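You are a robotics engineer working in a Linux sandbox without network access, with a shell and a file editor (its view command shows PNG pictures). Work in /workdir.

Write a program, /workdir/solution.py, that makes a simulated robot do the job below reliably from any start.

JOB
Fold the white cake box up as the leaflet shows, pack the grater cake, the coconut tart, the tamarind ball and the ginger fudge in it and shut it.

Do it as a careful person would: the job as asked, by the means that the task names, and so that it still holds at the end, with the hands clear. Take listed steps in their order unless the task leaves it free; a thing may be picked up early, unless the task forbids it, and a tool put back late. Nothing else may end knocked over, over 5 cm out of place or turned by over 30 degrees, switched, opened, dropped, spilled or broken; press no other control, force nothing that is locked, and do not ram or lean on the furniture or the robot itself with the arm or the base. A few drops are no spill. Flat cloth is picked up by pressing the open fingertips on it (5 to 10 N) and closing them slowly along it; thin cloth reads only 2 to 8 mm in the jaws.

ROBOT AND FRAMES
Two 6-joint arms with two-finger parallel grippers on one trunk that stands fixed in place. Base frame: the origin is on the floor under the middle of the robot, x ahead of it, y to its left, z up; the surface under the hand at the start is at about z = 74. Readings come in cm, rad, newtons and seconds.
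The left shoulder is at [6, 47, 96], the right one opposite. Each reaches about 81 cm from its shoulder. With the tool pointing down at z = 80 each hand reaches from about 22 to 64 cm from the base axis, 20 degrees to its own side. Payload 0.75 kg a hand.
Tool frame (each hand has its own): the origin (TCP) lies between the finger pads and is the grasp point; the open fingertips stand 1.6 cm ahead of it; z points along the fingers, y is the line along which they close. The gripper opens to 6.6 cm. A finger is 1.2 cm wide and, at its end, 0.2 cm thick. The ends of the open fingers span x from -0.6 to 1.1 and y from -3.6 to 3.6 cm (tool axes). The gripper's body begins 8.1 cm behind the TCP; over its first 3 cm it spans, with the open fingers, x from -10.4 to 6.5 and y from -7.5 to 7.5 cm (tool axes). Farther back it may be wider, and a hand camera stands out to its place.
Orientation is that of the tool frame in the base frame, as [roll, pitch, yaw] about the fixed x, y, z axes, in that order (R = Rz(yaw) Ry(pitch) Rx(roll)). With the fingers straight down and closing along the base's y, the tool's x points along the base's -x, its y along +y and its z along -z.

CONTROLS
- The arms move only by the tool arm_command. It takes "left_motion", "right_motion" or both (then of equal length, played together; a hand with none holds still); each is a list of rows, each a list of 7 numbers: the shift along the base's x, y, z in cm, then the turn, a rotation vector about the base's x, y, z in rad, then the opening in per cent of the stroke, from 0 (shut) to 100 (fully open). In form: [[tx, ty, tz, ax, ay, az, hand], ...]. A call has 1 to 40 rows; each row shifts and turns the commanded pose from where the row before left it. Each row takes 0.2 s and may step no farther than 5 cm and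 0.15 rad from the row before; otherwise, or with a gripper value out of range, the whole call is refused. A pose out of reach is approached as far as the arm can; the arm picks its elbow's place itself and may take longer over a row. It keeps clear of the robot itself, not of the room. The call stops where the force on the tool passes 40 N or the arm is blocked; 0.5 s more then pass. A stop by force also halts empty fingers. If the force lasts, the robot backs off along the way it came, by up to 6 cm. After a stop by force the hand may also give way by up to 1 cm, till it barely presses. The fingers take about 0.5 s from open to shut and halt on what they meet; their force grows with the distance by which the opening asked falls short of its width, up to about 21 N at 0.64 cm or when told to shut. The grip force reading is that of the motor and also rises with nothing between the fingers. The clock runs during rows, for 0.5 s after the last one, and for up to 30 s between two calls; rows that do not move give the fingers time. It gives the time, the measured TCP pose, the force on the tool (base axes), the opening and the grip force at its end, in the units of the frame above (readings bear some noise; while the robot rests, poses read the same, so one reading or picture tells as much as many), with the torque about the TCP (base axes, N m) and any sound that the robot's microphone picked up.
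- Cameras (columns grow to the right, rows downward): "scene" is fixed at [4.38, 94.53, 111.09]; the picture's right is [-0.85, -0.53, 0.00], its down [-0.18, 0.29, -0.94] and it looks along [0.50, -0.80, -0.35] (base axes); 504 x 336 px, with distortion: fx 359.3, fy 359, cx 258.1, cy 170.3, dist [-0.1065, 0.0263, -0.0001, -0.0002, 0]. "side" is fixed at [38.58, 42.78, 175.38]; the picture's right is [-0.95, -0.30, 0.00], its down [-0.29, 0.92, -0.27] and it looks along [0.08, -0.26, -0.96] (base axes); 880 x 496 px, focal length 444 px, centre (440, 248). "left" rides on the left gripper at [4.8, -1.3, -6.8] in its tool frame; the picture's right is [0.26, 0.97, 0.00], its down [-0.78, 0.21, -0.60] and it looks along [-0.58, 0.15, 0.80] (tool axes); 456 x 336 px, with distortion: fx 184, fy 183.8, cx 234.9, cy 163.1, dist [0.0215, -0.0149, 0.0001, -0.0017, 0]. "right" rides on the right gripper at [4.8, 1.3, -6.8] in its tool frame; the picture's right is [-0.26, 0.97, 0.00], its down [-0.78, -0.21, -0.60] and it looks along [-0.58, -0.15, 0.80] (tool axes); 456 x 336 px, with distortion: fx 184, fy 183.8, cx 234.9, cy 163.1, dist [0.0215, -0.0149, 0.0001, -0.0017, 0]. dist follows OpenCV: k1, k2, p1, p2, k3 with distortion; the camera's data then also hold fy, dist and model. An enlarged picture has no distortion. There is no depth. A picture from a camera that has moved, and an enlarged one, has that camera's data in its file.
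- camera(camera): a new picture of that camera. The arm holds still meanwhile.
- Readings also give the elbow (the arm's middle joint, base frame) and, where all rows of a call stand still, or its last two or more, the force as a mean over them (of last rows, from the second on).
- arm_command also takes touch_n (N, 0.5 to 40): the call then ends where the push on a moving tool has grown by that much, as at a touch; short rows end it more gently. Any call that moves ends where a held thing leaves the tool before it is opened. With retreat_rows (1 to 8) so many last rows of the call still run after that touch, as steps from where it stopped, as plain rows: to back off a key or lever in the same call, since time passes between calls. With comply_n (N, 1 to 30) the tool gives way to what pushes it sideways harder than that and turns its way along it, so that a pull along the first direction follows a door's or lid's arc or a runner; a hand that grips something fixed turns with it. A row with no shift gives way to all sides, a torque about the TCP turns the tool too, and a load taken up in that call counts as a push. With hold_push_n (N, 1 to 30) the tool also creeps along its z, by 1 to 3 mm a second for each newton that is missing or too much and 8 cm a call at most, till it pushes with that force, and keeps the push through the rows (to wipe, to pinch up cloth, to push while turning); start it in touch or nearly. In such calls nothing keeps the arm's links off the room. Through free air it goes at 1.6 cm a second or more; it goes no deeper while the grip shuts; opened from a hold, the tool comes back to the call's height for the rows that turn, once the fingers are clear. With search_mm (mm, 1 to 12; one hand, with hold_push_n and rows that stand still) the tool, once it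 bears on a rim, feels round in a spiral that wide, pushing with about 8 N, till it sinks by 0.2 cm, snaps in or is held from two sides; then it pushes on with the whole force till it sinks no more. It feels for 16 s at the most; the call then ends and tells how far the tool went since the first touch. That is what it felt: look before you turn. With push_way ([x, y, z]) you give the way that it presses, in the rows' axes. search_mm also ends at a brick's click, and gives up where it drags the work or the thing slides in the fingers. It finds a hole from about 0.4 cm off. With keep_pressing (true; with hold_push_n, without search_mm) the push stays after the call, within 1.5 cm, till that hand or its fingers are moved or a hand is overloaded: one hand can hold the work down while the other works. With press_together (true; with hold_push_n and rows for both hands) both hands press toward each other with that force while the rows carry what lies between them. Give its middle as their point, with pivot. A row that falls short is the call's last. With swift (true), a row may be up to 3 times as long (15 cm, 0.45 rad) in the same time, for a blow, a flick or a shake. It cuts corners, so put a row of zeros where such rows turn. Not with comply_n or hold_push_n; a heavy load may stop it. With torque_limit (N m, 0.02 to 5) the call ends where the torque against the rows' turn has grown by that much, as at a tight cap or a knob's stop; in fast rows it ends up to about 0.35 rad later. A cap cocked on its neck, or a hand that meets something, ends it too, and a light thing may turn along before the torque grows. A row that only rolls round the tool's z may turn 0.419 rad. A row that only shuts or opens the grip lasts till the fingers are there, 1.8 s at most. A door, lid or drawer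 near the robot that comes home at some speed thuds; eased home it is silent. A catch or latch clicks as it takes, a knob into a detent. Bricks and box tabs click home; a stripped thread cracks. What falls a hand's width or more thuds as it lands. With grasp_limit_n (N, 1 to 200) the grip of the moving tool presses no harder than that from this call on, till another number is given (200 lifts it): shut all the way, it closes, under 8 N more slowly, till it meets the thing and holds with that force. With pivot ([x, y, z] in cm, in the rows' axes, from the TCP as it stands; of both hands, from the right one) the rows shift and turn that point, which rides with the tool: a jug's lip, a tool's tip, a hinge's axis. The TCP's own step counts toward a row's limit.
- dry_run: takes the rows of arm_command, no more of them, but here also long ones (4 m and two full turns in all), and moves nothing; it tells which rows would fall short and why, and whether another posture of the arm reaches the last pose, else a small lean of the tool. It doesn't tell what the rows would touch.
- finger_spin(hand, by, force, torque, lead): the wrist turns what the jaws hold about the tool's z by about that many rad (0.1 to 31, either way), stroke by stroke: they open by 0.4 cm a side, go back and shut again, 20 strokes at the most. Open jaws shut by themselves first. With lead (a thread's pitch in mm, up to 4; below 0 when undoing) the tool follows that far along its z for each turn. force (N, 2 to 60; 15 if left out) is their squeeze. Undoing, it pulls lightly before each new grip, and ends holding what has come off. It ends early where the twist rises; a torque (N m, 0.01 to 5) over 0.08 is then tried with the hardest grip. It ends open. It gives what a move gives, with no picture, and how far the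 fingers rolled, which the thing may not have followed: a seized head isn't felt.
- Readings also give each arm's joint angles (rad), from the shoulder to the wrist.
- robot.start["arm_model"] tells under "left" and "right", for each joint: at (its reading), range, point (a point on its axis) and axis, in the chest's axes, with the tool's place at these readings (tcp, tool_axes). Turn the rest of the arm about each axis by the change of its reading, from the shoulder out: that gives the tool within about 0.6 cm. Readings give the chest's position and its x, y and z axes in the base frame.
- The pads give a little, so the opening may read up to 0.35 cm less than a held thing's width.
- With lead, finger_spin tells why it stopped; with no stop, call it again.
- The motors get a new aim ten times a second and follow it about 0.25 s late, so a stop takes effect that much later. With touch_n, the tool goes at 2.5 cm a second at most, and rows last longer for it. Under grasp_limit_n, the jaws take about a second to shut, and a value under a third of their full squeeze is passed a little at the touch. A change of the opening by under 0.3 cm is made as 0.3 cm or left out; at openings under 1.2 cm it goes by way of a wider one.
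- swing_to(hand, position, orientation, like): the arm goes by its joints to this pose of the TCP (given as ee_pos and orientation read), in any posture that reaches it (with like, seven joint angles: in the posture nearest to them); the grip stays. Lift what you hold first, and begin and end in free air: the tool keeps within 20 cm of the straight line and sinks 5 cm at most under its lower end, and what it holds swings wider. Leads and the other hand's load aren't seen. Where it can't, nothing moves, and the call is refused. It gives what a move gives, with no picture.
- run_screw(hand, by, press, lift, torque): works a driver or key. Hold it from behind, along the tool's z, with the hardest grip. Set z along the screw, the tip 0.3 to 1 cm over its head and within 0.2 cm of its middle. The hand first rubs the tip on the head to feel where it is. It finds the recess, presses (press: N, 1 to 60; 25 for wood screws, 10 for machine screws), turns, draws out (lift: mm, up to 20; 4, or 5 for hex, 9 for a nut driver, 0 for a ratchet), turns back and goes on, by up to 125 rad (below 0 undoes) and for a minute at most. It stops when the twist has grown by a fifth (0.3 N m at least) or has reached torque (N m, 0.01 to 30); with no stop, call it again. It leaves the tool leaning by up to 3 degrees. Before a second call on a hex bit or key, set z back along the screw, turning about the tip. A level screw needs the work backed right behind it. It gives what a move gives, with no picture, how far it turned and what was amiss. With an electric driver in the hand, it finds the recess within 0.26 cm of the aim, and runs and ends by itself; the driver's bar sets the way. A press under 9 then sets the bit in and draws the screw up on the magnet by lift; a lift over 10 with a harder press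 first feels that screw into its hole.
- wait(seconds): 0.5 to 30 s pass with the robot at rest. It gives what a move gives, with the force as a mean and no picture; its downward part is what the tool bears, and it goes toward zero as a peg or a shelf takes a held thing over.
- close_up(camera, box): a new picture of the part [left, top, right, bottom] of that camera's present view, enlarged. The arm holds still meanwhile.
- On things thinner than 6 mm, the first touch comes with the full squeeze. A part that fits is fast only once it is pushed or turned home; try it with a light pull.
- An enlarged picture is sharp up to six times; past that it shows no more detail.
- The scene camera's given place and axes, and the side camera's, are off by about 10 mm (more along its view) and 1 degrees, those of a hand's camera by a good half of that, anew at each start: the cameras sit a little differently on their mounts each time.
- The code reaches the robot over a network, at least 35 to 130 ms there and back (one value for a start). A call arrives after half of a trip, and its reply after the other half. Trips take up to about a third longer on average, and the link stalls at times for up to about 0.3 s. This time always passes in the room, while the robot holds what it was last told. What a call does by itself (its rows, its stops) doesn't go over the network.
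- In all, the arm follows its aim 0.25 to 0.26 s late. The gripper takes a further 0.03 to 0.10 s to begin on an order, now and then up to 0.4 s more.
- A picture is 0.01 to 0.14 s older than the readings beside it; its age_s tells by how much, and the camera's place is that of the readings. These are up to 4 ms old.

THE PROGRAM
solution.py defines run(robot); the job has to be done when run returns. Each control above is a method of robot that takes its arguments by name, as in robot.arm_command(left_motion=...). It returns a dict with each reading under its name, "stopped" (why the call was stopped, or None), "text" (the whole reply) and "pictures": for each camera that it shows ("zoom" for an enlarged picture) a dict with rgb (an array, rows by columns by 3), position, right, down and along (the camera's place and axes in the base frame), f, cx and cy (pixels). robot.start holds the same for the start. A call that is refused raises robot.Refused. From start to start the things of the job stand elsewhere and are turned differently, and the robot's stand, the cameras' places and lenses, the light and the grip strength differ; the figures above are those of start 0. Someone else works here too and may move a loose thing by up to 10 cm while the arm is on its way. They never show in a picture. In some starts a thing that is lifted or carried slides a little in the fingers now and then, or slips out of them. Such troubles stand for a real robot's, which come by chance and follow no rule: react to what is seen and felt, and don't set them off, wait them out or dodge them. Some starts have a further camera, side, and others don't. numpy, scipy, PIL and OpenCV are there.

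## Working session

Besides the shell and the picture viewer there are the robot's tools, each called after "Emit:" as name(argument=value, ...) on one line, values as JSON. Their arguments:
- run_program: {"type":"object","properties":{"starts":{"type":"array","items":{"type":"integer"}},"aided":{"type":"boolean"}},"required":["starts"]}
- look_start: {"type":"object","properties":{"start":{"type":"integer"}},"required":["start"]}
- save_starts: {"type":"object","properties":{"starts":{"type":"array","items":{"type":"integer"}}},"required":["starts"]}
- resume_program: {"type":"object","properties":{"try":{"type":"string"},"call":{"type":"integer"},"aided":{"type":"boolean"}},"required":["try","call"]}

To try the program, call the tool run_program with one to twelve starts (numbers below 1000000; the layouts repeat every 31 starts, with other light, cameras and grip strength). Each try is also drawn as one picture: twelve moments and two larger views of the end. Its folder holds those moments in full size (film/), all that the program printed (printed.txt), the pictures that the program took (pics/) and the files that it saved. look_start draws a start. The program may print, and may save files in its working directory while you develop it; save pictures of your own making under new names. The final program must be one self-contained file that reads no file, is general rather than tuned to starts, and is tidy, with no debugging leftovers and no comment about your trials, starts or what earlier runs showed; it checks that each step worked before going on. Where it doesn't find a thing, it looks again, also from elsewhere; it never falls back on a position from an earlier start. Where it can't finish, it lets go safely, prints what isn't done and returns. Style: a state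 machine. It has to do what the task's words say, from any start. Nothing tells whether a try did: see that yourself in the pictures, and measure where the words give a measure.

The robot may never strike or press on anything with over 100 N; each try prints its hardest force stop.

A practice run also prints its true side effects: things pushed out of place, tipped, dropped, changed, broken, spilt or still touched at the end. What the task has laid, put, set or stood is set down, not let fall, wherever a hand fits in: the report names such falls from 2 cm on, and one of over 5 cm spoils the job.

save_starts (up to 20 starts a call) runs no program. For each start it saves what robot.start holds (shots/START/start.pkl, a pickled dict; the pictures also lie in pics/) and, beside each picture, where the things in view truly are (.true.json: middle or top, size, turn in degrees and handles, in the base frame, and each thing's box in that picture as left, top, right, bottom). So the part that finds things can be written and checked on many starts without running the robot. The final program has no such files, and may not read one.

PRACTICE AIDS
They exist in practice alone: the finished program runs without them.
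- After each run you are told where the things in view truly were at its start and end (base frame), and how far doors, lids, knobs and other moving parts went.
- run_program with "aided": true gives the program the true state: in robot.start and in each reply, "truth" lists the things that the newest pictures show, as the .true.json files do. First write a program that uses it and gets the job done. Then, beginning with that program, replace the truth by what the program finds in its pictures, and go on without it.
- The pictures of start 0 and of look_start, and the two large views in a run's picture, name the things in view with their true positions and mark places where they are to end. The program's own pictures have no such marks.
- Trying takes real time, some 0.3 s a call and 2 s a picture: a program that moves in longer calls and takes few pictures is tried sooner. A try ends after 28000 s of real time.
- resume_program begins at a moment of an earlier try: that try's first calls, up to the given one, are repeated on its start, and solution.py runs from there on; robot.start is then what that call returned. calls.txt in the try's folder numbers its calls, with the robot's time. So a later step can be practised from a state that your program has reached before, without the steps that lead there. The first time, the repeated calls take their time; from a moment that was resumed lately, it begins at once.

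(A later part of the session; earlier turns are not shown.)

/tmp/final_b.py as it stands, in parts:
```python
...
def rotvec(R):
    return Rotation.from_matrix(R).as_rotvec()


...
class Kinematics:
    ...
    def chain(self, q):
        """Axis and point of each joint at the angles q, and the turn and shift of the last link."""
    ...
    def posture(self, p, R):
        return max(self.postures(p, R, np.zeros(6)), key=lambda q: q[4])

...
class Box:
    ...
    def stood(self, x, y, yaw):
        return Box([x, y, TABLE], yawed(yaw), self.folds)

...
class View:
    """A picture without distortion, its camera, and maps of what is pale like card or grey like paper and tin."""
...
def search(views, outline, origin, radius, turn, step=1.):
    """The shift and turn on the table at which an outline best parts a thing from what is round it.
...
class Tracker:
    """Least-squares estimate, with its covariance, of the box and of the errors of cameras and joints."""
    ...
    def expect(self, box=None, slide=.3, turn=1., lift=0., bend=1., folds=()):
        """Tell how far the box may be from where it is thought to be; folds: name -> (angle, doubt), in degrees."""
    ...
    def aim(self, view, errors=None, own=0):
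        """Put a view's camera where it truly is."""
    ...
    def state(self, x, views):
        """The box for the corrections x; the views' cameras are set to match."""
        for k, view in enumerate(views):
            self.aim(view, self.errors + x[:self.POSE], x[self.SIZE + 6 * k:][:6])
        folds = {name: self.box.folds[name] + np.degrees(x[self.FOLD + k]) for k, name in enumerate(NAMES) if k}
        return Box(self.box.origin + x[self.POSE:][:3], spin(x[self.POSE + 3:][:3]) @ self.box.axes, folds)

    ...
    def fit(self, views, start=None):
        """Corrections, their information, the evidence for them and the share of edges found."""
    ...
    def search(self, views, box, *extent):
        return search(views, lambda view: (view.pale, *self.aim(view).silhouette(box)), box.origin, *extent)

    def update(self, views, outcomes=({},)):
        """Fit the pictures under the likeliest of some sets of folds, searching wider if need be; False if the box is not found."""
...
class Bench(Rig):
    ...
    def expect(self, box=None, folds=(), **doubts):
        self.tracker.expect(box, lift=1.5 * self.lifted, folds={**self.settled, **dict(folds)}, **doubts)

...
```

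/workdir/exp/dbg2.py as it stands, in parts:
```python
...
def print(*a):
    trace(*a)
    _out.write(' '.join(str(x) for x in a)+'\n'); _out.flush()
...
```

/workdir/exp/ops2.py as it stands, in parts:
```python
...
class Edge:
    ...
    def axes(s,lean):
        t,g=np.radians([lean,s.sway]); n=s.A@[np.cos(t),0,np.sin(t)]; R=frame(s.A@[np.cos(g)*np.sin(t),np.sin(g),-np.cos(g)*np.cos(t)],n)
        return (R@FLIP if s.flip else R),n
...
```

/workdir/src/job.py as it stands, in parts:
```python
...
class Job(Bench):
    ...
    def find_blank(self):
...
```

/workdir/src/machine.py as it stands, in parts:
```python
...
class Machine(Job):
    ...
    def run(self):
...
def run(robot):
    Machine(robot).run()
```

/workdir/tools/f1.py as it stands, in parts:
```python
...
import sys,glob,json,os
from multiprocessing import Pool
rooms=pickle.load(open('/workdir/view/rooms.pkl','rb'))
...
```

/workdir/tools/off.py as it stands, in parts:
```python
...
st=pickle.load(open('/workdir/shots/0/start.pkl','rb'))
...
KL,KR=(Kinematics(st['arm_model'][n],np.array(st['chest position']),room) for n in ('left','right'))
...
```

View /workdir/view/b.png

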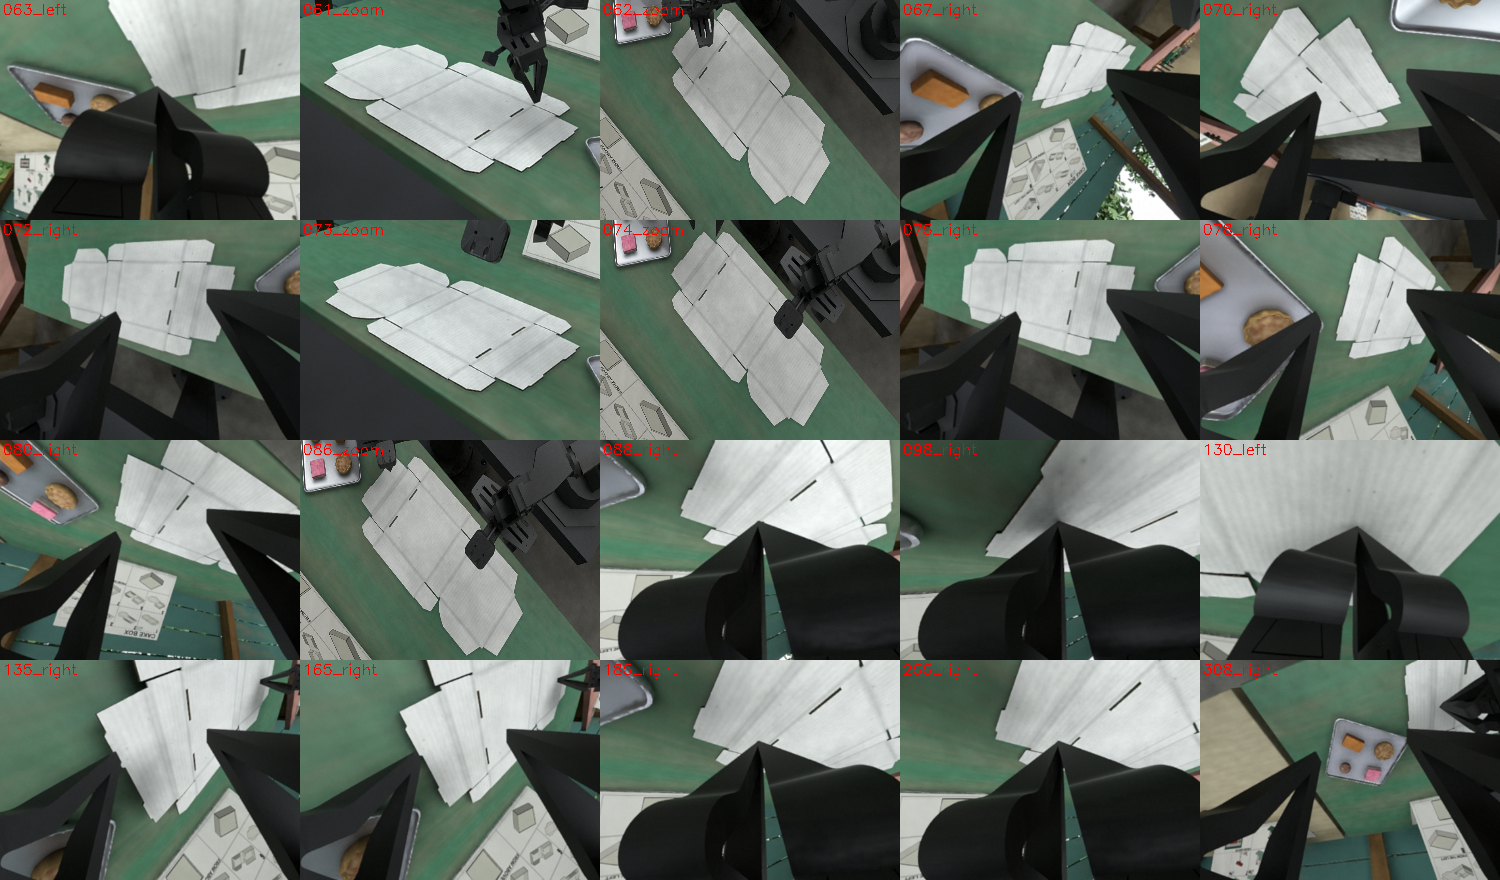

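```bash
cd /workdir && cat tools/off.py; sed -n 215,531p src/job.py
```

```text
import pickle,numpy as np
exec(''.join(open('/workdir/src/%s.py'%n).read() for n in ('core','box','sight','room','ways','bench','job','machine')))
np.set_printoptions(precision=2,suppress=True,linewidth=200)
st=pickle.load(open('/workdir/shots/0/start.pkl','rb'))
room=Room()
KL,KR=(Kinematics(st['arm_model'][n],np.array(st['chest position']),room) for n in ('left','right'))
UPB={k:90 for k in PANELS if 'side' in k or 'ear' in k or k in FRONT}
        self.look()

    # ------------------------------------------------------------ the front

    def carry(self, goal):
        """Slide the box to a new stand by its left side."""
        left = self.left
        self.withdraw(self.right)

        def way(box, *variant):
            return carry_way(box, goal, *variant)
        variants = {(along, sway, flip): abs(along - 3) * .01 + abs(sway) * .003
                    for along in (3, 0) for sway, flip in swayed(SWAYS[:5])}
        poses, _ = self.approach(left, way, variants)
        left.reach(poses[1], .3)
        left.move(poses[2:])
        left.reach(poses[3], .3)
        left.let_go(3.5, 8)
        self.expect(self.box.stood(*goal.origin[:2], goal.yaw), slide=1, turn=4, bend=2)
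        self.look()

    def stand_off(self):
        """Bring the left hand over the lid, where it leaves the front to the right hand."""
        self.busy.discard(self.left)
        self.left.fly((self.box.at(0, 14, self.headroom + 7), self.left.R, STROKE), self.headroom)

    def turn_front_ear(self, name):
        """Turn an ear in while the right hand keeps the front wall flat under it."""
        side, yaw = np.sign(PANELS[name][3][1][0]), self.box.yaw
        self.stand_off()
        variants = {(yaw + 88 - 12 * side + turn, lean, flip): abs(turn) * .003 + abs(lean - 38) * .01 + .05 * flip
                    for turn in (0, -15, 15) for lean in (32, 38, 44) for flip in (False, True)}
        self.hold_down(self.right, 'front wall', -5.7 if side > 0 else 6.7, -12.8, 8, variants)
        self.turn_ear(name)
        self.stand_off()
        self.busy.discard(self.right)
        self.right.shift(8 * UP)

    def lift_front(self):
        """Scoop up the flat front with the right hand while the left one holds the base."""
        right = self.right
        self.withdraw(right)
        self.hold_down(self.left, 'base', 0, 4.5, 12, self.presses(self.left, self.box.at(0, 4.5), leans=(10, 20, 28)))
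        poses, _ = self.approach(right, scoop_way, swayed())
        right.reach(poses[1], .3)
        right.press(3, 6)
        right.push([(right.p + self.box.axes @ [0, 2.4, 0], None, None, 10)], 1.5)
        right.move(poses[2:-2] + [stay(8)])
        right.move(poses[-2:])
        self.busy.clear()
        self.left.shift(12 * UP)
        self.withdraw(right)
        self.expect(slide=.5, turn=2, bend=4, folds={'front wall': (45, 12)})
        self.look()

    def roll_front(self):
        """Raise the front wall, roll its top and the inner wall over the ears and click the tabs home."""
        left = self.left
        self.withdraw(self.right)
        poses, variant = self.approach(left, roll_way, swayed(SWAYS[:5]))
        left.reach(poses[1], .3)
        left.move(poses[2:5])
        left.push(poses[5:], 4)
        self.busy, cut = {left}, Section(*self.box.crease('front wall'), *variant)
        left.move(hand_over_way(cut, cut.where(left, MIDDLE)))
        self.expect(self.box.stood(*self.box.at(0, 1.9)[:2], self.box.yaw), slide=1, turn=3,
                    folds={'front wall': (78, 10), 'wall top': (66, 8), 'inner wall': (28, 12)})
        self.look()
        if self.box.folds['front wall'] < 60:
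            raise Setback('the front wall fell back')
        cut = Section(*self.box.crease('front wall'), *variant)
        poses = tuck_way(cut, cut.where(left, INNER)[0])
        for part in (poses[:4], poses[4:5], poses[5:7], poses[7:]):
            left.move(part)
        left.reach(poses[-1], .4)
        self.clicks = 0
        for _ in range(3):
            left.move(rock_way(cut, (0, 11)))
            if left.width < .55:
                raise Setback('the inner wall slipped away')
            left.push(rock_way(cut, (0, -14)), 6)
            if self.clicks >= 2:
                break
        left.move([(None, None, 3.5, 3), (left.p + 8 * UP, None, None, 3)])
        self.busy.clear()
        self.expect(slide=.7, turn=2, bend=3)
        self.look(outcomes=[ROLLED] if self.clicks >= 2 else FRONTS)

    def seat_front(self):
        """Press on the rolled wall's top, so that its tabs sit fully in their slots."""
        for x in (0, 4.5, -4.5):
            self.hold_down(self.left, 'wall top', x, -13.95, 15, {(self.box.yaw - 90, 0, flip): 0 for flip in (False, True)})
            self.lift_off(self.left)
            if self.clicks >= 2:
                break
        self.look(outcomes=[ROLLED] if self.clicks >= 2 else FRONTS)
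        if self.rolled:
            self.settled = {'wall top': (86, 1), 'inner wall': (93, 1), **dict.fromkeys(FRONT[:1] + FRONT_EARS + SIDES, (89.7, .3))}
            self.done.add('front seated')

    rolled = property(lambda self: self.box.folds['front wall'] > 82 and sum(self.box.folds[name] for name in FRONT) > 250)

    # ------------------------------------------------------------ the lid

    def hold_box(self):
        if self.right not in self.busy:
            self.stand_off()
            self.hold_down(self.right, 'base', 0, -2, 11)

    def raise_wing(self, name):
        self.hold_box()
        self.turn_up(name, (24, 22), 174)

    def raise_flap(self, name):
        """Fold the flap up, but not for good: its spring against the front wall is what will hold the lid shut."""
        self.hold_box()
        self.turn_up(name, (0, -3, 3), 122)

    def stand_wall(self):
        """Raise the back wall by the lid with the left hand; gives the variant of its way."""
        left = self.left

        def way(box, *variant):
            return wall_way(box, *variant) + lower_way(box, *variant)
        poses, variant = self.approach(left, way, swayed((0, -8, 8, -15, 15, -25, 25), .005))
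        left.move(poses[1:2])
        left.reach(poses[2], .3)
        left.move(poses[3:10])
        self.busy.add(left)
        self.expect(slide=.6, turn=2, folds={'back wall': (87, 8), 'lid': (max(30, self.box.folds['lid']), 10)})
        self.peer()
        return variant

    def raise_back(self):
        self.hold_box()
        poses = wall_way(self.box, *self.stand_wall())
        if self.box.folds['back wall'] > 78:
            self.done.add('back raised')
        self.left.move(poses[-2:4:-1] + [above(poses[0], 3)])
        self.busy.clear()
        self.lift_off(self.right)
        self.expect(slide=.6, turn=2, folds={'back wall': (36, 4), 'lid': (10, 4)})
        self.look()

    def shut(self):
        """Bring the lid down with the left hand while the right one stops the box and tucks the flap in."""
        left, right = self.left, self.right
        variants = {(turn, lean, flip): abs(turn) * .03 + abs(lean - 48) * .01 + .1 * flip
                    for turn in (0, -8, 8) for lean in (48, 42, 54) for flip in (False, True)}
        self.withdraw(left)
        tucks, stop = self.approach(right, stop_way, variants)
        right.move(tucks[1:2])
        right.reach(tucks[2], .3)
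        variant = self.stand_wall()
        left.move(lower_way(self.box, *variant)[:4])
        self.expect(slide=.6, turn=2, folds={'back wall': (88, 2), 'lid': (max(61, self.box.folds['lid']), 6), 'lid flap': (60, 6)})
        self.peer()
        if self.box.folds['back wall'] < 78 or self.box.closure < 138:
            raise Setback('the lid did not come down as it should')
        for _ in range(3):
            self.tuck_flap(lower_way(self.box, *variant), stop_way(self.box, *stop))
            if self.box.closure > CLOSED:
                break
        left.shift(self.box.axes @ [0, 8, 10])
        self.busy.clear()
        self.withdraw(right)
        self.expect(slide=.6, turn=2)
        self.look(outcomes=LIDS)

    def tuck_flap(self, lowers, tucks):
        """Turn the flap of the half open lid in over the front wall, and press the lid home."""
        left, right = self.left, self.right
        right.move(tucks[3:5])
        right.move(tucks[5:9])
        self.move({left: lowers[4:], right: tucks[9:11]})
        right.move(tucks[11:])
        left.press(12, 12)
        self.expect(slide=.6, turn=2)
        self.peer(outcomes=(SHUT, AJAR))

    # ------------------------------------------------------------ tray and sweets

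    def glance(self, view=None):
        """Note the sweets that the right hand's camera shows well; gives those and the picture."""
        view = view or self.photo('right')
        if not self.tray:
            self.room.find_table([view])
        found = find_sweets(view, self.room, TABLE + .35)
        self.sweets.update(found)
        return found, view

    def hover(self, spot, distance, jitter):
        right = self.right
        self.withdraw(self.left)
        spot = spot + np.r_[CHANCE.uniform(-jitter, jitter, 2), 0]
        self.watch(right, spot, distance,
                   lambda pose, q: -pose[1][2, 2] - .1 * np.abs(q - right.q).max() + .04 * jitter * CHANCE.random())

    def spot_tray(self, sweets, view):
        views = [view] + [self.photo(view.name) for view in self.fixed]
        near, yaw, turn = (*self.tray, 36) if self.tray else (np.median([place for place, _ in sweets.values()], axis=0), 0, 90)
        *tray, fit = find_tray(views, near, yaw, 12, turn)
        if fit < .22:
            raise Setback('the tray was not found')
        self.tray = tray

    def survey(self):
        self.hover(self.tray[0] if self.tray else np.array([50, -7, TABLE]), 27, 3 * max(self.tries['survey'], 1))
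        sweets, view = self.glance()
        if not self.tray and len(sweets) < 3:
            raise Setback('the sweets were not found')
        self.spot_tray(sweets, view)

    def move_tray(self, goal):
        """Slide the tray by a fingertip set in its middle."""
        right = self.right

        def way(_, *variant):
            return slide_way(self.tray[0] + TRAY_FLOOR * UP, goal + TRAY_FLOOR * UP, *variant)
        self.withdraw(self.left)
        poses, _ = self.approach(right, way, self.presses(right, self.tray[0]), lambda: self.spot_tray(*self.glance()))
        self.home = self.home or self.tray
        self.slide(right, poses, 8)
        self.tray, self.sweets = (goal, self.tray[1]), {}
        self.survey()
        self.withdraw(right)

    def seek(self, name):
        """Look for a sweet on the tray, in the box, between the two and round about."""
        for share, jitter in ((0, 2), (1, 2), (.5, 3), (0, 12), (1, 12), (.5, 18)):
            self.hover(self.tray[0] + share * (self.box.origin - self.tray[0]), 27, jitter)
            if name in self.glance()[0]:
                return

    def crowding(self, name, pose):
        """By how much the open fingers round a sweet lack room beside the others and the box's walls."""
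        p, R, opening = pose
        tips = p + np.outer([-.5, .5], R[:, 1] * opening)
        walls = np.abs(np.abs((tips - self.box.origin) @ self.box.axes)[:, :2].max(1) - 8.3)
        others = [np.linalg.norm((tips - place)[:, :2], axis=1) - 2.4 for other, (place, _) in self.sweets.items() if other != name]
        return max(0, 1.2 - np.min([walls] + others))

    def pack(self, name):
        right = self.right

        def way(box, *variant):
            return pack_way(box, name, *self.sweets[name], *variant)

        def look():
            if name not in self.glance()[0]:
                raise Setback('the %s is not where it was' % name)

        def cost(heading, turn, lean, flip):
            pick = way(self.box, heading, turn, lean, flip)[2]
            return (lean + abs(turn)) * .004 + abs(heading - 50) * .0005 + .2 * self.crowding(name, pick) + .08 * (pick[2] - 5.6)
        self.withdraw(self.left)
        variants = {variant: cost(*variant) for variant in product(range(-70, 171, 30), (0, -12), (0, 10, 16, 21, 26), (False, True))}
        poses, variant = self.approach(right, way, variants, look)
        right.reach(poses[1], .25)
        seen = find_sweets(self.photo('right'), self.room, TABLE + .35).get(name, self.sweets[name])
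        if self.tries[name] < 4 and np.linalg.norm(pack_way(self.box, name, *seen, *variant)[1][0] - poses[1][0]) > 1.1:
            raise Setback('the %s has been moved' % name)
        right.move([(*poses[2], 4)])
        if right.p[2] > poses[2][0][2] + 1.3:
            raise Setback('the fingers came down on something')
        right.grip(0, 6, grasp_limit_n=3)
        right.grip(0, 3, grasp_limit_n=5)
        try:
            self.bring(name, lambda box: way(box, *variant))
        except Setback:
            if right.width > 1.2:
                right.move([above((right.p, None, 0), max(0, poses[3][0][2] - right.p[2])), poses[3], (*poses[2][:2], 0)], laden=True)
            raise

    def bring(self, name, way):
        """Take the sweet in the right hand to its spot in the box, and set it down."""
        right = self.right

        def carry(poses):
            right.move(poses, laden=True)
            if right.width < 1.2:
                raise Setback('the %s is not in the hand' % name)
        carry(way(self.box)[3:5])
        self.look()
        poses = way(self.box)
        if right.kin.follow(right.q, poses[4:])[1] < -.05:
            raise Setback('the box is out of reach')
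        carry(poses[4:6])
        carry([(*poses[6], 4)])
        right.grip(right.width + .9, 5)
        right.shift(9 * UP)
        self.sweets[name] = self.box.at(*SPOTS[name], CARD), 0
        self.done.add(name)

    def overhang(self, name):
        """How far a sweet reaches toward the box's walls past the room that the lid's wings and flap need."""
        place, yaw = self.sweets[name]
        x, y, _ = ((SWEETS[name][0] @ yawed(yaw).T + place - self.box.origin) @ self.box.axes).T
        return max(np.abs(x).max() - 7.1, -7.1 - y.min(), y.max() - 8.6)

    def check_packing(self):
        """See that each sweet lies well inside the box, measured in a picture that shows both."""
        self.sweets, overhangs = {}, {}
        for jitter in (0, 4, 4):
            if len(overhangs) < len(SPOTS):
                self.hover(self.box.origin, 23, jitter)
                found, _ = self.glance(self.look(self.right)[-1])
                overhangs.update({name: self.overhang(name) for name in found})
        for name in SPOTS:
            if name not in self.sweets:
                self.seek(name)
            if name not in self.sweets:
                print('The %s was set down in the box, but shows neither there nor elsewhere.' % name)
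            elif overhangs.get(name, self.overhang(name) - 1) > .7 * (self.tries['check_packing'] - 1):
                self.done.discard(name)
        if self.done >= set(SPOTS):
            self.done.add('packed')
```

```bash
cd /workdir && cat > tools/rc.py <<'E'
exec(open('/workdir/tools/off.py').read())
import sys,glob,json,copy
MOUNT={}
for n in ('left','right'):
    p=np.array(st[n+'_ee_pos']); R=Rotation.from_euler('xyz',st[n+'_orientation']).as_matrix(); c=st['pictures'][n]
    MOUNT[n]=R.T@(np.array(c['position'])-p), R.T@np.array([c[k] for k in ('right','down','along')]).T
def load(run):
    out=[]; fixed={}
    for f in sorted(glob.glob(run+'/pics/*.png'),key=lambda f:(int(f.split('/')[-1].split('_')[0]),f))[:90]:
        n,kind=f.split('/')[-1][:-4].split('_'); c=json.load(open(f[:-3]+'json')); c['rgb']=cv2.imread(f)[...,::-1]; name=kind; q=None
        if kind in ('scene','side'): fixed[kind]=np.array(c['position'])
        if kind=='zoom': name=min(fixed,key=lambda k:np.linalg.norm(fixed[k]-c['position']))
        if kind in MOUNT:
            A=np.array([c[k] for k in ('right','down','along')]).T; R=A@MOUNT[kind][1].T; u,_,v=np.linalg.svd(R); R=u@v
            q=(KL if kind=='left' else KR).posture(np.array(c['position'])-R@MOUNT[kind][0],R)
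        out.append((int(n),kind,name,c,q))
    return out
def upto_right(run,log=print):
    """replay up to the right hand's calibration; gives tracker and its views"""
    P=load(run); t=Tracker({'left':KL,'right':KR}); V=lambda e:t.aim(View(e[2],e[3],e[4]))
    t.find_blank([V(e) for e in P if e[0]==0]); P=[e for e in P if e[0]>0]; i=0; rights=[]
    while i<len(P) and len(rights)<5:
        e=P[i]; j=i+1
        if e[1]=='zoom':
            while j<len(P) and P[j][0]==P[j-1][0]+1 and not (P[j][1]=='zoom' and P[j-1][1]!='zoom'): j+=1
            if not rights:
                vs=[V(x) for x in P[i:j]]; t.expect(); keep=t.box,t.P.copy(),t.errors.copy()
                if not t.update(vs) or t.share<.8:
                    t.box,t.P,t.errors=keep; _,s,a=t.search(vs,t.box,26,90,2); t.expect(t.box.stood(*(t.box.origin+s)[:2],t.box.yaw+a),slide=1.5,turn=4); t.update(vs)
                log(e[0],'look %.2f'%t.share,t.box.origin,round(t.box.yaw))
            elif sum(x[1]=='left' for x in P[i:j]): break
        elif e[1]=='left' and not rights:
            t.expect(slide=.05,turn=.1,bend=0); t.update([V(e)]); log(e[0],'left %.2f'%t.share)
        elif e[1]=='right':
            if P[j][1] in ('scene','side'):
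                while P[j][1] in ('scene','side'): j+=1
            else: rights.append(e)
        i=j
    return t,rights
if __name__=='__main__':
    t,rights=upto_right(glob.glob('/workdir/runs/%s*'%sys.argv[1])[0])
    for order in ([0,1,2,3,4],[2,0,1,3,4],[4,3,2,1,0]):
        u=copy.deepcopy(t); print(order)
        for k in order:
            e=rights[k]; u.expect(slide=.05,turn=.1,bend=0); u.update([u.aim(View(e[2],e[3],e[4]))]); print(' ',e[0],'%.2f'%u.share,u.errors[18:21],np.degrees(u.errors[21:24]),np.degrees(u.errors[30:]),u.box.origin[:2])
E
python3 tools/rc.py 215_start1024
```

```text
2 look 0.98 [51.09 26.98 73.99] 15
6 left 0.90
8 left 0.78
13 left 0.90
16 left 0.89
19 left 0.89
21 left 0.85
49 look 0.97 [51.09 26.95 73.99] 15
61 look 0.98 [43.38 22.42 74.  ] 2
[0, 1, 2, 3, 4]
  67 0.88 [-0.16  0.15  0.67] [-0.22 -0.13  0.1 ] [-1.57  0.12 -0.33  2.19  3.67  2.04] [43.2  22.17]
  70 0.93 [0.4  0.57 1.03] [-0.81  1.01  0.83] [-1.82  1.38 -0.01  2.37  3.44  1.16] [43.3  22.31]
  72 0.38 [0.4  0.57 1.03] [-0.81  1.01  0.83] [-1.82  1.38 -0.01  2.37  3.44  1.16] [43.3  22.31]
  78 0.94 [0.37 0.64 0.94] [-0.71  0.93  0.76] [-1.86  1.31 -0.13  2.38  3.64  0.98] [43.36 22.44]
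  80 0.55 [0.34 0.59 0.98] [-0.81  0.94  0.8 ] [-1.76  1.22 -0.12  2.2   3.63  1.13] [40.8  23.04]
[2, 0, 1, 3, 4]
  72 0.94 [-0.35  0.1   0.12] [-0.51 -0.37 -0.02] [-1.02  0.26  0.57  1.58  2.09  2.65] [43.29 22.32]
  67 0.88 [-0.25  0.19  0.62] [-0.56 -0.4  -0.09] [-1.1  -0.07 -0.14  2.15  3.51  2.44] [43.13 22.1 ]
  70 0.22 [-0.25  0.19  0.62] [-0.56 -0.4  -0.09] [-1.1  -0.07 -0.14  2.15  3.51  2.44] [43.13 22.1 ]
  78 0.94 [-0.31  0.17  0.58] [-0.57 -0.36 -0.06] [-1.12  0.03 -0.28  2.2   3.58  2.42] [43.16 22.17]
  80 0.89 [-0.39  0.11  0.7 ] [-0.59 -0.31 -0.01] [-1.15 -0.16 -0.14  2.24  3.62  2.39] [43.14 22.22]
[4, 3, 2, 1, 0]
  80 0.88 [-0.42 -0.    0.42] [ 0.01 -0.19  0.05] [-1.43 -0.03  0.37  1.35  2.22  1.72] [43.33 22.38]
  78 0.94 [-0.38  0.16  0.67] [-0.22 -0.06  0.17] [-1.28 -0.26  0.12  1.92  3.38  2.08] [43.2  22.19]
  72 0.94 [-0.44  0.16  0.67] [-0.45 -0.26  0.03] [-1.18 -0.31  0.22  2.17  3.34  2.29] [43.16 22.17]
  70 0.30 [-0.44  0.16  0.67] [-0.45 -0.26  0.03] [-1.18 -0.31  0.22  2.17  3.34  2.29] [43.16 22.17]
  67 0.88 [-0.41  0.12  0.68] [-0.56 -0.29  0.  ] [-1.17 -0.17 -0.11  2.23  3.61  2.35] [43.15 22.14]
```

```bash
cd /workdir && cat > tools/rc2.py <<'E'
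__name__='x'
exec(open('/workdir/tools/rc.py').read())
t,rights=upto_right(glob.glob('/workdir/runs/215_start1024*')[0],lambda *a:0)
for e in rights:
    c=e[3]; print(e[0],e[4],c['position'],c['along'],c['age_s'])
u=copy.deepcopy(t)
for k in (4,3,2,0):
    e=rights[k]; u.expect(slide=.05,turn=.1,bend=0); u.update([u.aim(View(e[2],e[3],e[4]))])
e=rights[1]; v=u.aim(View(e[2],e[3],e[4])); eye,ax=v.eye.copy(),v.axes.copy()
v.slack=(2,.08); u.expect(slide=.01,turn=.01,bend=0); s,sh,x,H=u.fit([v]); u.state(x,[v]); print(sh,v.eye-eye,np.degrees(rotvec(v.axes@ax.T)))
J=np.array([np.r_[np.cross(a,eye-p),a*30] for a,p in KR.chain(e[4])[0]]).T
print(np.degrees(np.linalg.lstsq(J,np.r_[v.eye-eye,30*rotvec(v.axes@ax.T)],rcond=None)[0]))
E
python3 tools/rc2.py; sed -n 62,82p runs/215_start1024/calls.txt | tr '\n' ';'
```

```text
67 [ 0.77  0.27  2.02  1.06  0.45 -0.83] [29.32, -14.63, 91.67] [0.6212, 0.6925, -0.3667] 0.048
70 [ 0.81  1.14  0.33  0.2   1.34 -2.07] [52.25, -1.15, 93.12] [-0.4535, 0.5848, -0.6726] 0.043
72 [ 1.12  0.65  1.13 -0.39  0.66 -2.26] [39.28, 6.72, 103.48] [-0.0881, 0.3735, -0.9235] 0.045
78 [ 0.66  0.88  1.    0.66  1.25 -0.29] [41.56, -8.6, 90.97] [0.2898, 0.6848, -0.6686] 0.05
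80 [ 1.27  1.    0.57 -0.41  1.38  0.51] [25.34, 7.33, 93.29] [0.8061, 0.3544, -0.4739] 0.032
0.9329268292682927 [-0.55 -0.89 -2.21] [-2.41  2.68  0.22]
[-0.28 -5.3  14.2   0.7  -5.11 -1.56]
62 96.0 s camera;63 103.0 s arm_command;64 103.0 s camera;65 106.1 s arm_command;66 106.2 s camera;67 109.2 s arm_command;68 110.4 s arm_command;69 113.2 s arm_command;70 113.3 s close_up;71 113.4 s close_up;72 113.6 s camera;73 113.7 s camera;74 115.0 s arm_command;75 116.4 s arm_command;76 118.6 s arm_command;77 121.4 s arm_command;78 121.5 s close_up;79 121.6 s close_up;80 121.7 s camera;81 121.8 s camera;82 123.0 s arm_command;
```

```bash
cd /workdir && sed -n 44,66p runs/215_start1024/calls.txt | tr '\n' ';'; cat > tools/rc3.py <<'E'
__name__='x'
exec(open('/workdir/tools/rc.py').read())
from multiprocessing import Pool
def one(run):
    try:
        t,rights=upto_right(run,lambda *a:0); out=[]
        for i,e in enumerate(rights):
            u=copy.deepcopy(t)
            for k,o in enumerate(rights):
                if k!=i and o[4][2]>.5: u.expect(slide=.05,turn=.1,bend=0); u.update([u.aim(View(o[2],o[3],o[4]))])
            v=u.aim(View(e[2],e[3],e[4])); eye,ax=v.eye.copy(),v.axes.copy()
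            v.slack=(2,.08); u.expect(slide=.01,turn=.01,bend=0); s,sh,x,H=u.fit([v]); u.state(x,[v])
            out.append((run[-9:],e[0],e[4],sh,np.linalg.norm(v.eye-eye),np.degrees(np.linalg.norm(rotvec(v.axes@ax.T))),e[3]['age_s']))
        return out
    except Exception as ex: return []
import os
cv2.setNumThreads(1)
res=sum(Pool(os.cpu_count()).map(one,sorted(glob.glob('/workdir/runs/212_*')+glob.glob('/workdir/runs/215_*'))),[])
res.sort(key=lambda r:-r[4]); print(len(res))
for r in res[:14]: print(r[0],r[1],r[2],'%.2f %.2f cm %.1f deg age %.2f'%r[3:])
print('stretched'); 
for r in [r for r in res if r[2][2]<.5][:20]: print(r[0],r[1],r[2],'%.2f %.2f cm %.1f deg age %.2f'%r[3:])
print(np.percentile([r[4] for r in res],[50,90,97]))
E
sed -i 's/^__name__=.x.$/_m=__name__; __name__="x"/; s/^from multiprocessing/__name__=_m\nfrom multiprocessing/' tools/rc3.py; nproc; time OMP_NUM_THREADS=1 python3 tools/rc3.py
```

```text
44 71.9 s arm_command;45 72.8 s arm_command;46 74.6 s arm_command;47 77.4 s arm_command;48 78.4 s arm_command;49 80.0 s arm_command;50 80.1 s close_up;51 80.2 s close_up;52 80.3 s camera;53 83.9 s arm_command;54 87.1 s arm_command;55 87.2 s camera;56 92.2 s arm_command;57 92.3 s camera;58 95.4 s arm_command;59 95.5 s camera;60 95.8 s close_up;61 95.9 s close_up;62 96.0 s camera;63 103.0 s arm_command;64 103.0 s camera;65 106.1 s arm_command;66 106.2 s camera;2
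120
start1024 70 [ 0.81  1.14  0.33  0.2   1.34 -2.07] 0.93 2.41 cm 3.6 deg age 0.04
start1002 80 [ 1.21  0.95  0.45 -0.22  1.42  1.94] 0.90 0.78 cm 0.9 deg age 0.08
start1012 81 [ 0.98  0.58  1.5  -0.41  0.46 -1.46] 0.92 0.71 cm 0.8 deg age 0.10
start1009 90 [ 1.18  0.21  2.13 -1.    0.33  0.67] 0.78 0.61 cm 0.2 deg age 0.03
start1011 65 [ 1.06  0.27  2.03 -0.87  0.31  0.46] 0.80 0.61 cm 0.1 deg age 0.04
start1001 81 [ 0.77  0.26  2.03  1.08  0.46 -0.77] 0.83 0.57 cm 0.6 deg age 0.05
start1017 79 [ 1.11  0.21  2.08 -0.85  0.32  0.43] 0.82 0.56 cm 0.2 deg age 0.04
start1003 85 [0.97 1.04 0.48 0.12 1.31 1.67] 0.88 0.52 cm 0.9 deg age 0.10
start1019 85 [ 1.05  0.64  1.31 -0.36  0.6  -2.22] 0.94 0.51 cm 0.7 deg age 0.08
start1023 50 [ 1.25  0.53  1.71 -0.81  0.44  1.2 ] 0.84 0.51 cm 0.6 deg age 0.04
start1021 79 [ 0.75  0.28  2.03  1.12  0.48 -0.78] 0.85 0.49 cm 0.5 deg age 0.04
start1000 65 [ 1.12  0.22  2.1  -1.    0.34  0.58] 0.83 0.47 cm 0.1 deg age 0.09
start1007 64 [ 1.13  0.21  2.11 -0.99  0.33  0.62] 0.82 0.46 cm 0.2 deg age 0.01
start1023 55 [0.71 1.02 0.63 0.7  1.39 0.63] 0.93 0.45 cm 0.5 deg age 0.05
stretched
start1024 70 [ 0.81  1.14  0.33  0.2   1.34 -2.07] 0.93 2.41 cm 3.6 deg age 0.04
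start1002 80 [ 1.21  0.95  0.45 -0.22  1.42  1.94] 0.90 0.78 cm 0.9 deg age 0.08
start1003 85 [0.97 1.04 0.48 0.12 1.31 1.67] 0.88 0.52 cm 0.9 deg age 0.10
start1030 80 [ 1.21  0.95  0.47 -0.2   1.41  1.9 ] 0.91 0.30 cm 0.4 deg age 0.03
start1012 79 [ 1.27  0.96  0.47 -0.62  1.55 -1.59] 0.90 0.28 cm 0.4 deg age 0.10
start1019 83 [ 1.28  0.98  0.42 -0.65  1.56 -1.58] 0.94 0.19 cm 0.1 deg age 0.09
start1011 68 [ 0.95  1.15  0.27 -0.1   1.41 -1.81] 0.93 0.18 cm 0.1 deg age 0.03
start1001 84 [ 1.22  1.08  0.48 -0.58  1.39 -1.51] 0.94 0.13 cm 0.1 deg age 0.03
[0.22 0.46 0.61]
real	1m22.719s
user	2m31.045s
sys	0m1.598s
```

```bash
cd /workdir && sed -n '/^438 raise_wing/,/^515 raise_back/p' runs/216_start1024/trace.txt | cut -c1-140 | grep -vE "^4(4[89]|5[0-9]|6[0-5]) [0-9]+r" | head -50; sed -n '/^def catch_way/,/^def ear_way/p' src/ways.py; sed -n '/^def press_way/,/^def slide_way/p' src/ways.py
```

```text
438 raise_wing left lid wing t655
439 7r l w6.61 (-3.2 13.7 16.1) (3.4 13.6 16.2) F -10 3 -2
440 12r r w0.00 (-0.4 -2.5 5.7) F -3 -15 2
444 0.83 0.3s (37.5 10.6 -17) d[-0.5 -0.1  0.1] -0
445 2r r w0.00 (0.2 -1.1 8.0) F 2 9 -4
446 2r r w0.00 (-0.2 -2.5 7.1) F 3 18 -5
r [61, 28, 1] m0.27
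447 3r r w0.00 (0.2 -2.1 1.6) F -2 -15 3
453 0.86 0.3s (37.8 11.0 -18) d[-0.6 -0.2  0.1] -1
l [24, 10, 10, 0] m0.31
466 12r l w3.99 (-8.9 23.9 8.7) (-4.9 23.8 8.7) F -1 0 -6
470 0.87 1.3s (38.2 11.2 -20) d[-0.6 -0.2  0.1] -1 Lwing=104/103
470 raise_flap lid flap t705
471 16r l w6.57 (-0.1 30.3 8.3) (-0.2 36.5 6.0) F -5 -2 4
475 0.87 0.3s (38.3 11.2 -20) d[-0.5 -0.2  0.1] -1
476 2r l w6.57 (0.0 30.2 8.1) (-0.0 36.4 5.8) F 12 3 -4
l [0, 0, 0, 1] m0.55
477 3r l w6.57 (-0.1 28.2 3.3) (-0.0 34.3 1.0) F 0 1 4
478 2r l w6.57 (-0.0 27.5 2.8) (-0.1 33.6 0.5) F 2 1 3
479 12r STOP l w1.63 (-0.0 30.7 2.9) (-0.0 32.2 2.4) F 3 -1 1
raise_flap lid flap: stopped in row 9 (right hand): the force on the tool passed its limit at 40 N (the readings are from after the stop); t
480 6r l w3.15 (0.1 31.8 7.5) (0.1 34.7 6.4) F 0 0 -6
481 11r l w6.61 (-11.2 19.1 22.7) (-13.4 25.3 22.9) F 10 -1 -1
482 6r r w3.00 (1.2 -4.3 5.6) (-1.7 -3.8 5.6) F 2 14 -5
483 13r r w6.57 (9.0 -31.2 21.3) (6.8 -25.0 21.2) F 4 9 -2
486 0.87 1.2s (38.1 10.6 -20) d[-0.6 -0.2  0.1] -0 flap=17/16
486 raise_flap lid flap t727
487 8r l w6.61 (1.1 10.7 15.2) (-1.2 16.9 15.4) F -12 3 0
488 12r r w0.00 (-0.3 -2.4 6.2) F 1 1 4
492 0.86 0.3s (38.2 10.6 -20) d[-0.5 -0.2  0.1] -0
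493 2r r w0.00 (0.1 -1.8 7.3) F 0 -3 -6
r [61, 28, 1] m0.26
494 4r r w0.00 (0.1 -2.3 1.7) F 1 3 3
495 2r r w0.00 (-0.0 -2.0 1.5) F -2 -17 3
496 8rP r w0.00 (0.1 -1.3 0.6) F -2 -14 14
497 8r l w6.61 (-0.0 29.4 10.2) (-0.1 35.7 8.1) F -11 -4 1
501 0.89 0.3s (38.5 11.1 -20) d[-0.6 -0.3  0.1] -0
502 2r l w6.61 (0.0 29.4 10.1) (0.0 35.7 8.3) F 0 0 -4
l [0, 0, 0, 1] m0.56
503 3r l w6.61 (-0.3 27.5 4.4) (-0.3 33.9 2.6) F 2 1 4
504 2r l w6.61 (0.2 27.0 4.4) (0.2 33.4 2.6) F -9 -2 3
505 2r l w6.61 (-0.3 26.8 4.1) (-0.2 33.1 2.3) F 10 4 -4
506 2r l w6.61 (0.2 26.9 4.4) (0.2 33.3 2.6) F 1 0 -7
507 12r l w0.49 (0.1 30.5 5.2) F 3 1 -6
508 10r l w0.19 (-0.3 30.1 2.5) F 3 3 4
509 6rP l w0.19 (0.2 29.0 1.6) F -14 2 11
510 11r l w3.46 (0.9 28.5 2.6) (0.8 31.7 1.4) F -10 -4 3
511 5r l w3.46 (-0.0 32.0 10.9) (-0.0 35.3 9.7) F 1 -1 -6
515 0.89 1.6s (38.7 11.3 -21) d[-0.5 -0.2  0.1] -1 flap=62/61
515 raise_back t760
def catch_way(box, down, name, top, along, sway, end_sway, flip):
    """Astride a panel's raised edge, shut on it, and round with it about its crease, which by then lies as in `down`."""
    angle, depth, radius = box.folds[name], DEPTH[name], DEPTH[name] - OVERLAP
    cut, lean = Section(*box.crease(name, along), sway, flip), np.clip(75 - angle, 10, 25)
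    back = polar(90 - lean)
    under = polar(angle, depth) + [0, CARD / 2] + polar(-lean, np.interp(angle, (20, 60), (.6, 1.5))) - (depth - radius + .2) * back
    under += max(0, TABLE + .5 - cut.place(under)[2]) * np.array([.1, 1])
    way = [cut.at(point, lean, STROKE) for point in (under + 6 * back + [.7, 0], under + [.7, 0], under)]
    way.append(cut.pinch(90 - lean, radius, rows=12))
    for a in (86, 98, 110, min(top, 122), 100 if top > 122 else 70):
        cut = Section(*down.crease(name, along), np.interp(a, (70, 98), (sway, end_sway)), flip)
        way.append(cut.pinch(a, radius, height=.3))
    return way + (flatten_way(cut, depth, top) if top > 122 else [cut.pinch(70, r, 3.5, 3) for r in (radius, radius + 9)])


def flatten_way(cut, depth, top):
    """The inner finger goes to stand on the card, while the outer one sweeps a standing panel over and lets it rise."""
    def span(point, rows=4):
        d = point - np.array([-5.1, CARD])
        return cut.at(point, -np.degrees(np.arctan2(d[1], d[0])), min(np.linalg.norm(d), STROKE), rows=rows)
    radius = depth - 1.15
    way = [(*above(span((.7, radius - .4)), .6), 10), span((-1.2, radius - .6))]
    way += [span(polar(angle, radius + .1) + [0, CARD], 5) for angle in (144, 152, top)]
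    return way + [cut.at(point, 0, 4, rows=4) for point in (polar(130, depth - .6), (1.2, depth - .5), (1.2, 10))]


def ear_way(box, name, top, sway, end_sway, flip):
def press_way(spot, heading, lean, flip):
    pose = pointing(spot, heading, lean, flip)
    return [above(pose, 7), above(pose, 1.2), pose]


def slide_way(spot, goal, *variant):
```

```bash
cd /workdir && cat > solution.py <<'E'
def run(robot):
    def say(t,r): print(t,r['time_s'],r['right_ee_pos'],r['right_joint angles'],r['right_ft_force'])
    say('start',robot.start); print(robot.start['text'][:600])
    for i in range(3): say('cam',robot.camera(camera='right'))
    say('wait',robot.wait(seconds=1)); say('cam',robot.camera(camera='right')); robot.camera(camera='scene')
E
```

```text
(no output)
```

Emit:
resume_program(try="215_start1024", call=56)

```text
start 1024: the program crashed; ended at 92 s after 1 calls; force stops 0; side effects: sweet tray was pushed out of place; picture: runs/217_start1024/film.png
truly, at the start (base frame, cm): white cake box middle [51.3, 27.0, 74.1], turned 15.0 degrees; grater cake middle [50.0, -5.6, 75.5], turned 148.0 degrees; white cake box inside top [51.2, 27.2, 74.3], turned 15.0 degrees; coconut tart middle [43.5, -0.9, 75.4], turned 144.0 degrees; tamarind ball middle [45.1, -12.4, 75.7], turned 144.0 degrees; ginger fudge middle [38.6, -7.7, 75.4], turned -136.0 degrees; white cake box left side middle [41.0, 24.3, 74.1], turned to 0.0 degrees (shut 90.0, open 0.0); cooling tray middle [44.3, -6.7, 74.6], turned 144.0 degrees; white cake box left front ear middle [44.0, 13.4, 74.1], turned to -0.0 degrees (shut 90.0, open 0.0); white cake box left back ear middle [38.1, 35.0, 74.1], turned to 0.0 degrees (shut 90.0, open 0.0); white cake box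 front wall middle [54.2, 16.3, 74.1], turned to -0.0 degrees (shut 90.0, open 0.0); white cake box back wall middle [48.4, 37.8, 74.1], turned to -0.0 degrees (shut 90.0, open 0.0); white cake box wall top middle [54.9, 13.6, 74.1], turned to -0.0 degrees (shut 90.0, open 0.0); white cake box inner wall middle [55.6, 11.0, 74.1], turned to 0.0 degrees (shut 90.0, open 0.0); white cake box right side middle [61.5, 29.8, 74.1], turned to 0.0 degrees (shut 90.0, open 0.0); white cake box left lid wing middle [36.2, 45.8, 74.1], turned to 0.0 degrees (shut 90.0, open 0.0)
truly, at the end (base frame, cm): white cake box middle [43.5, 22.5, 74.2], turned 2.0 degrees; grater cake middle [56.1, -11.2, 75.5], turned 149.0 degrees; white cake box inside top [43.5, 22.7, 74.3], turned 2.0 degrees; coconut tart middle [49.5, -6.5, 75.4], turned 145.0 degrees; tamarind ball middle [51.2, -18.0, 75.7], turned 145.0 degrees; ginger fudge middle [44.7, -13.4, 75.4], turned -135.0 degrees; white cake box inner wall middle [44.1, 5.9, 74.2], turned to 0.1 degrees (shut 90.0, open 0.0); white cake box wall top middle [44.0, 8.6, 74.2], turned to -0.0 degrees (shut 90.0, open 0.0); white cake box front wall middle [43.9, 11.4, 74.2], turned to -0.0 degrees (shut 90.0, open 0.0); white cake box right front ear middle [54.5, 11.6, 74.2], turned to 0.0 degrees (shut 90.0, open 0.0); cooling tray middle [50.4, -12.3, 74.6], turned 145.0 degrees; white cake box left front ear middle [33.3, 10.9, 74.2], turned to 0.0 degrees (shut 90.0, open 0.0); white cake box right side middle [54.1, 22.9, 74.2], turned to 0.0 degrees (shut 90.0, open 0.0); white cake box left back ear middle [32.5, 33.2, 74.2], turned to 0.0 degrees (shut 90.0, open 0.0); white cake box left lid wing middle [33.1, 44.2, 74.2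], turned to 0.0 degrees (shut 90.0, open 0.0); white cake box back wall middle [43.1, 33.6, 74.1], turned to 0.0 degrees (shut 90.0, open 0.0)
truly, parts that move: white cake box left side turns from 90 (shut) to 0 (open) degrees: 0 at the start, 0 to 0 on the way, 0 at the end; white cake box left front ear turns from 90 (shut) to 0 (open) degrees: -0 at the start, -0 to -0 on the way, 0 at the end; white cake box left back ear turns from 90 (shut) to 0 (open) degrees: 0 at the start, 0 to 0 on the way, 0 at the end; white cake box front wall turns from 90 (shut) to 0 (open) degrees: -0 at the start, -0 to -0 on the way, -0 at the end; white cake box back wall turns from 90 (shut) to 0 (open) degrees: -0 at the start, -0 to -0 on the way, 0 at the end; white cake box wall top turns from 90 (shut) to 0 (open) degrees: -0 at the start, -0.2 to -0 on the way, -0 at the end; white cake box inner wall turns from 90 (shut) to 0 (open) degrees: 0 at the start, 0 to 0.2 on the way, 0.1 at the end; white cake box right side turns from 90 (shut) to 0 (open) degrees: 0 at the start, 0 to 0 on the way, 0 at the end
start 92.2 [48.5, 3.71, 87.42] [0.815, 1.145, 0.0, 0.328, 0.201, 1.339, -2.068] [-10.3, -11.4, 0.2]
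time_s: 92.2
left_ee_pos: [34.12, 36.0, 99.21]
left_orientation: [3.115, 0.019, 3.126]
left_ft_force: [5.2, -2.4, -0.7]
left_wrist_torque: [-0.01, -0.2, 0.01]
left_width: 6.57
left_grasp_force: 0.1
left_joint angles: [0.394, -0.164, 0.0, 1.984, -0.033, 1.314, 0.386]
left_elbow: [6.89, 46.59, 126.62]
right_ee_pos: [48.5, 3.71, 87.42]
right_orientation: [-2.756, 0.023, -0.269]
right_ft_force: [-10.3, -11.4, 0.2]
right_wrist_torque: [0.15, -0.03, 0.0]
right_width: 6.57
right_grasp_force: 0.0
right_joint angles: [0.815, 1.145, 0.0, 0.328, 0.201, 1.339, -2.068]
right_elbow: [26.4, -25.3, 102.99]
ri
Traceback (most recent call last):
  File "solution.py", line 4, in run
    for i in range(3): say('cam',robot.camera(camera='right'))
                       ~~~^^^^^^^^^^^^^^^^^^^^^^^^^^^^^^^^^^^^
  File "solution.py", line 2, in say
    def say(t,r): print(t,r['time_s'],r['right_ee_pos'],r['right_joint angles'],r['right_ft_force'])
                          ~^^^^^^^^^^
KeyError: 'time_s'
```

```bash
cd /workdir && cp /tmp/final_b.py solution.py; d=$(ls -d runs/217*); cat $d/printed.txt | cut -c1-400; ls $d/pics
```

```text
start 92.2 [48.5, 3.71, 87.42] [0.815, 1.145, 0.0, 0.328, 0.201, 1.339, -2.068] [-10.3, -11.4, 0.2]
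time_s: 92.2
left_ee_pos: [34.12, 36.0, 99.21]
left_orientation: [3.115, 0.019, 3.126]
left_ft_force: [5.2, -2.4, -0.7]
left_wrist_torque: [-0.01, -0.2, 0.01]
left_width: 6.57
left_grasp_force: 0.1
left_joint angles: [0.394, -0.164, 0.0, 1.984, -0.033, 1.314, 0.386]
left_elbow: [6.89, 46.59, 126.62]
right_ee_pos: [48.5, 3.71, 87.42]
right_orientation: [-2.756, 0.023, -0.269]
right_ft_force: [-10.3, -11.4, 0.2]
right_wrist_torque: [0.15, -0.03, 0.0]
right_width: 6.57
right_grasp_force: 0.0
right_joint angles: [0.815, 1.145, 0.0, 0.328, 0.201, 1.339, -2.068]
right_elbow: [26.4, -25.3, 102.99]
ri
Traceback (most recent call last):
  File "solution.py", line 4, in run
    for i in range(3): say('cam',robot.camera(camera='right'))
                       ~~~^^^^^^^^^^^^^^^^^^^^^^^^^^^^^^^^^^^^
  File "solution.py", line 2, in say
    def say(t,r): print(t,r['time_s'],r['right_ee_pos'],r['right_joint angles'],r['right_ft_force'])
                          ~^^^^^^^^^^
KeyError: 'time_s'
072_right.json
072_right.png
```

```bash
cd /workdir && cat runs/217*/pics/072_right.json | cut -c1-200; echo; cat runs/215_start1024/pics/070_right.json | cut -c1-200; ls runs/217*/film; python3 - <<'E'
import cv2,numpy as np,glob
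a=cv2.imread(glob.glob('runs/217*/pics/072_right.png')[0]); b=cv2.imread('runs/215_start1024/pics/070_right.png'); c=cv2.imread(sorted(glob.glob('runs/217*/film/*.png'))[-1]); c=cv2.resize(c,(int(c.shape[1]*336/c.shape[0]),336))
cv2.imwrite('view/b.png',np.hstack([a,b,c]))
E
```

```text
{"position": [52.26, -1.15, 93.12], "right": [-0.4922, -0.7934, -0.358], "down": [-0.7433, 0.169, 0.6472], "along": [-0.4531, 0.5847, -0.6729], "f": 184.0, "cx": 234.9, "cy": 163.1, "fy": 183.8, "dist

{"position": [52.25, -1.15, 93.12], "right": [-0.4921, -0.7934, -0.3581], "down": [-0.7432, 0.1686, 0.6475], "along": [-0.4535, 0.5848, -0.6726], "f": 184.0, "cx": 234.9, "cy": 163.1, "fy": 183.8, "di
00_0s.png
01_9s.png
02_23s.png
03_30s.png
04_36s.png
05_49s.png
06_56s.png
07_69s.png
08_75s.png
09_80s.png
10_92s.png
11_92s.png
```

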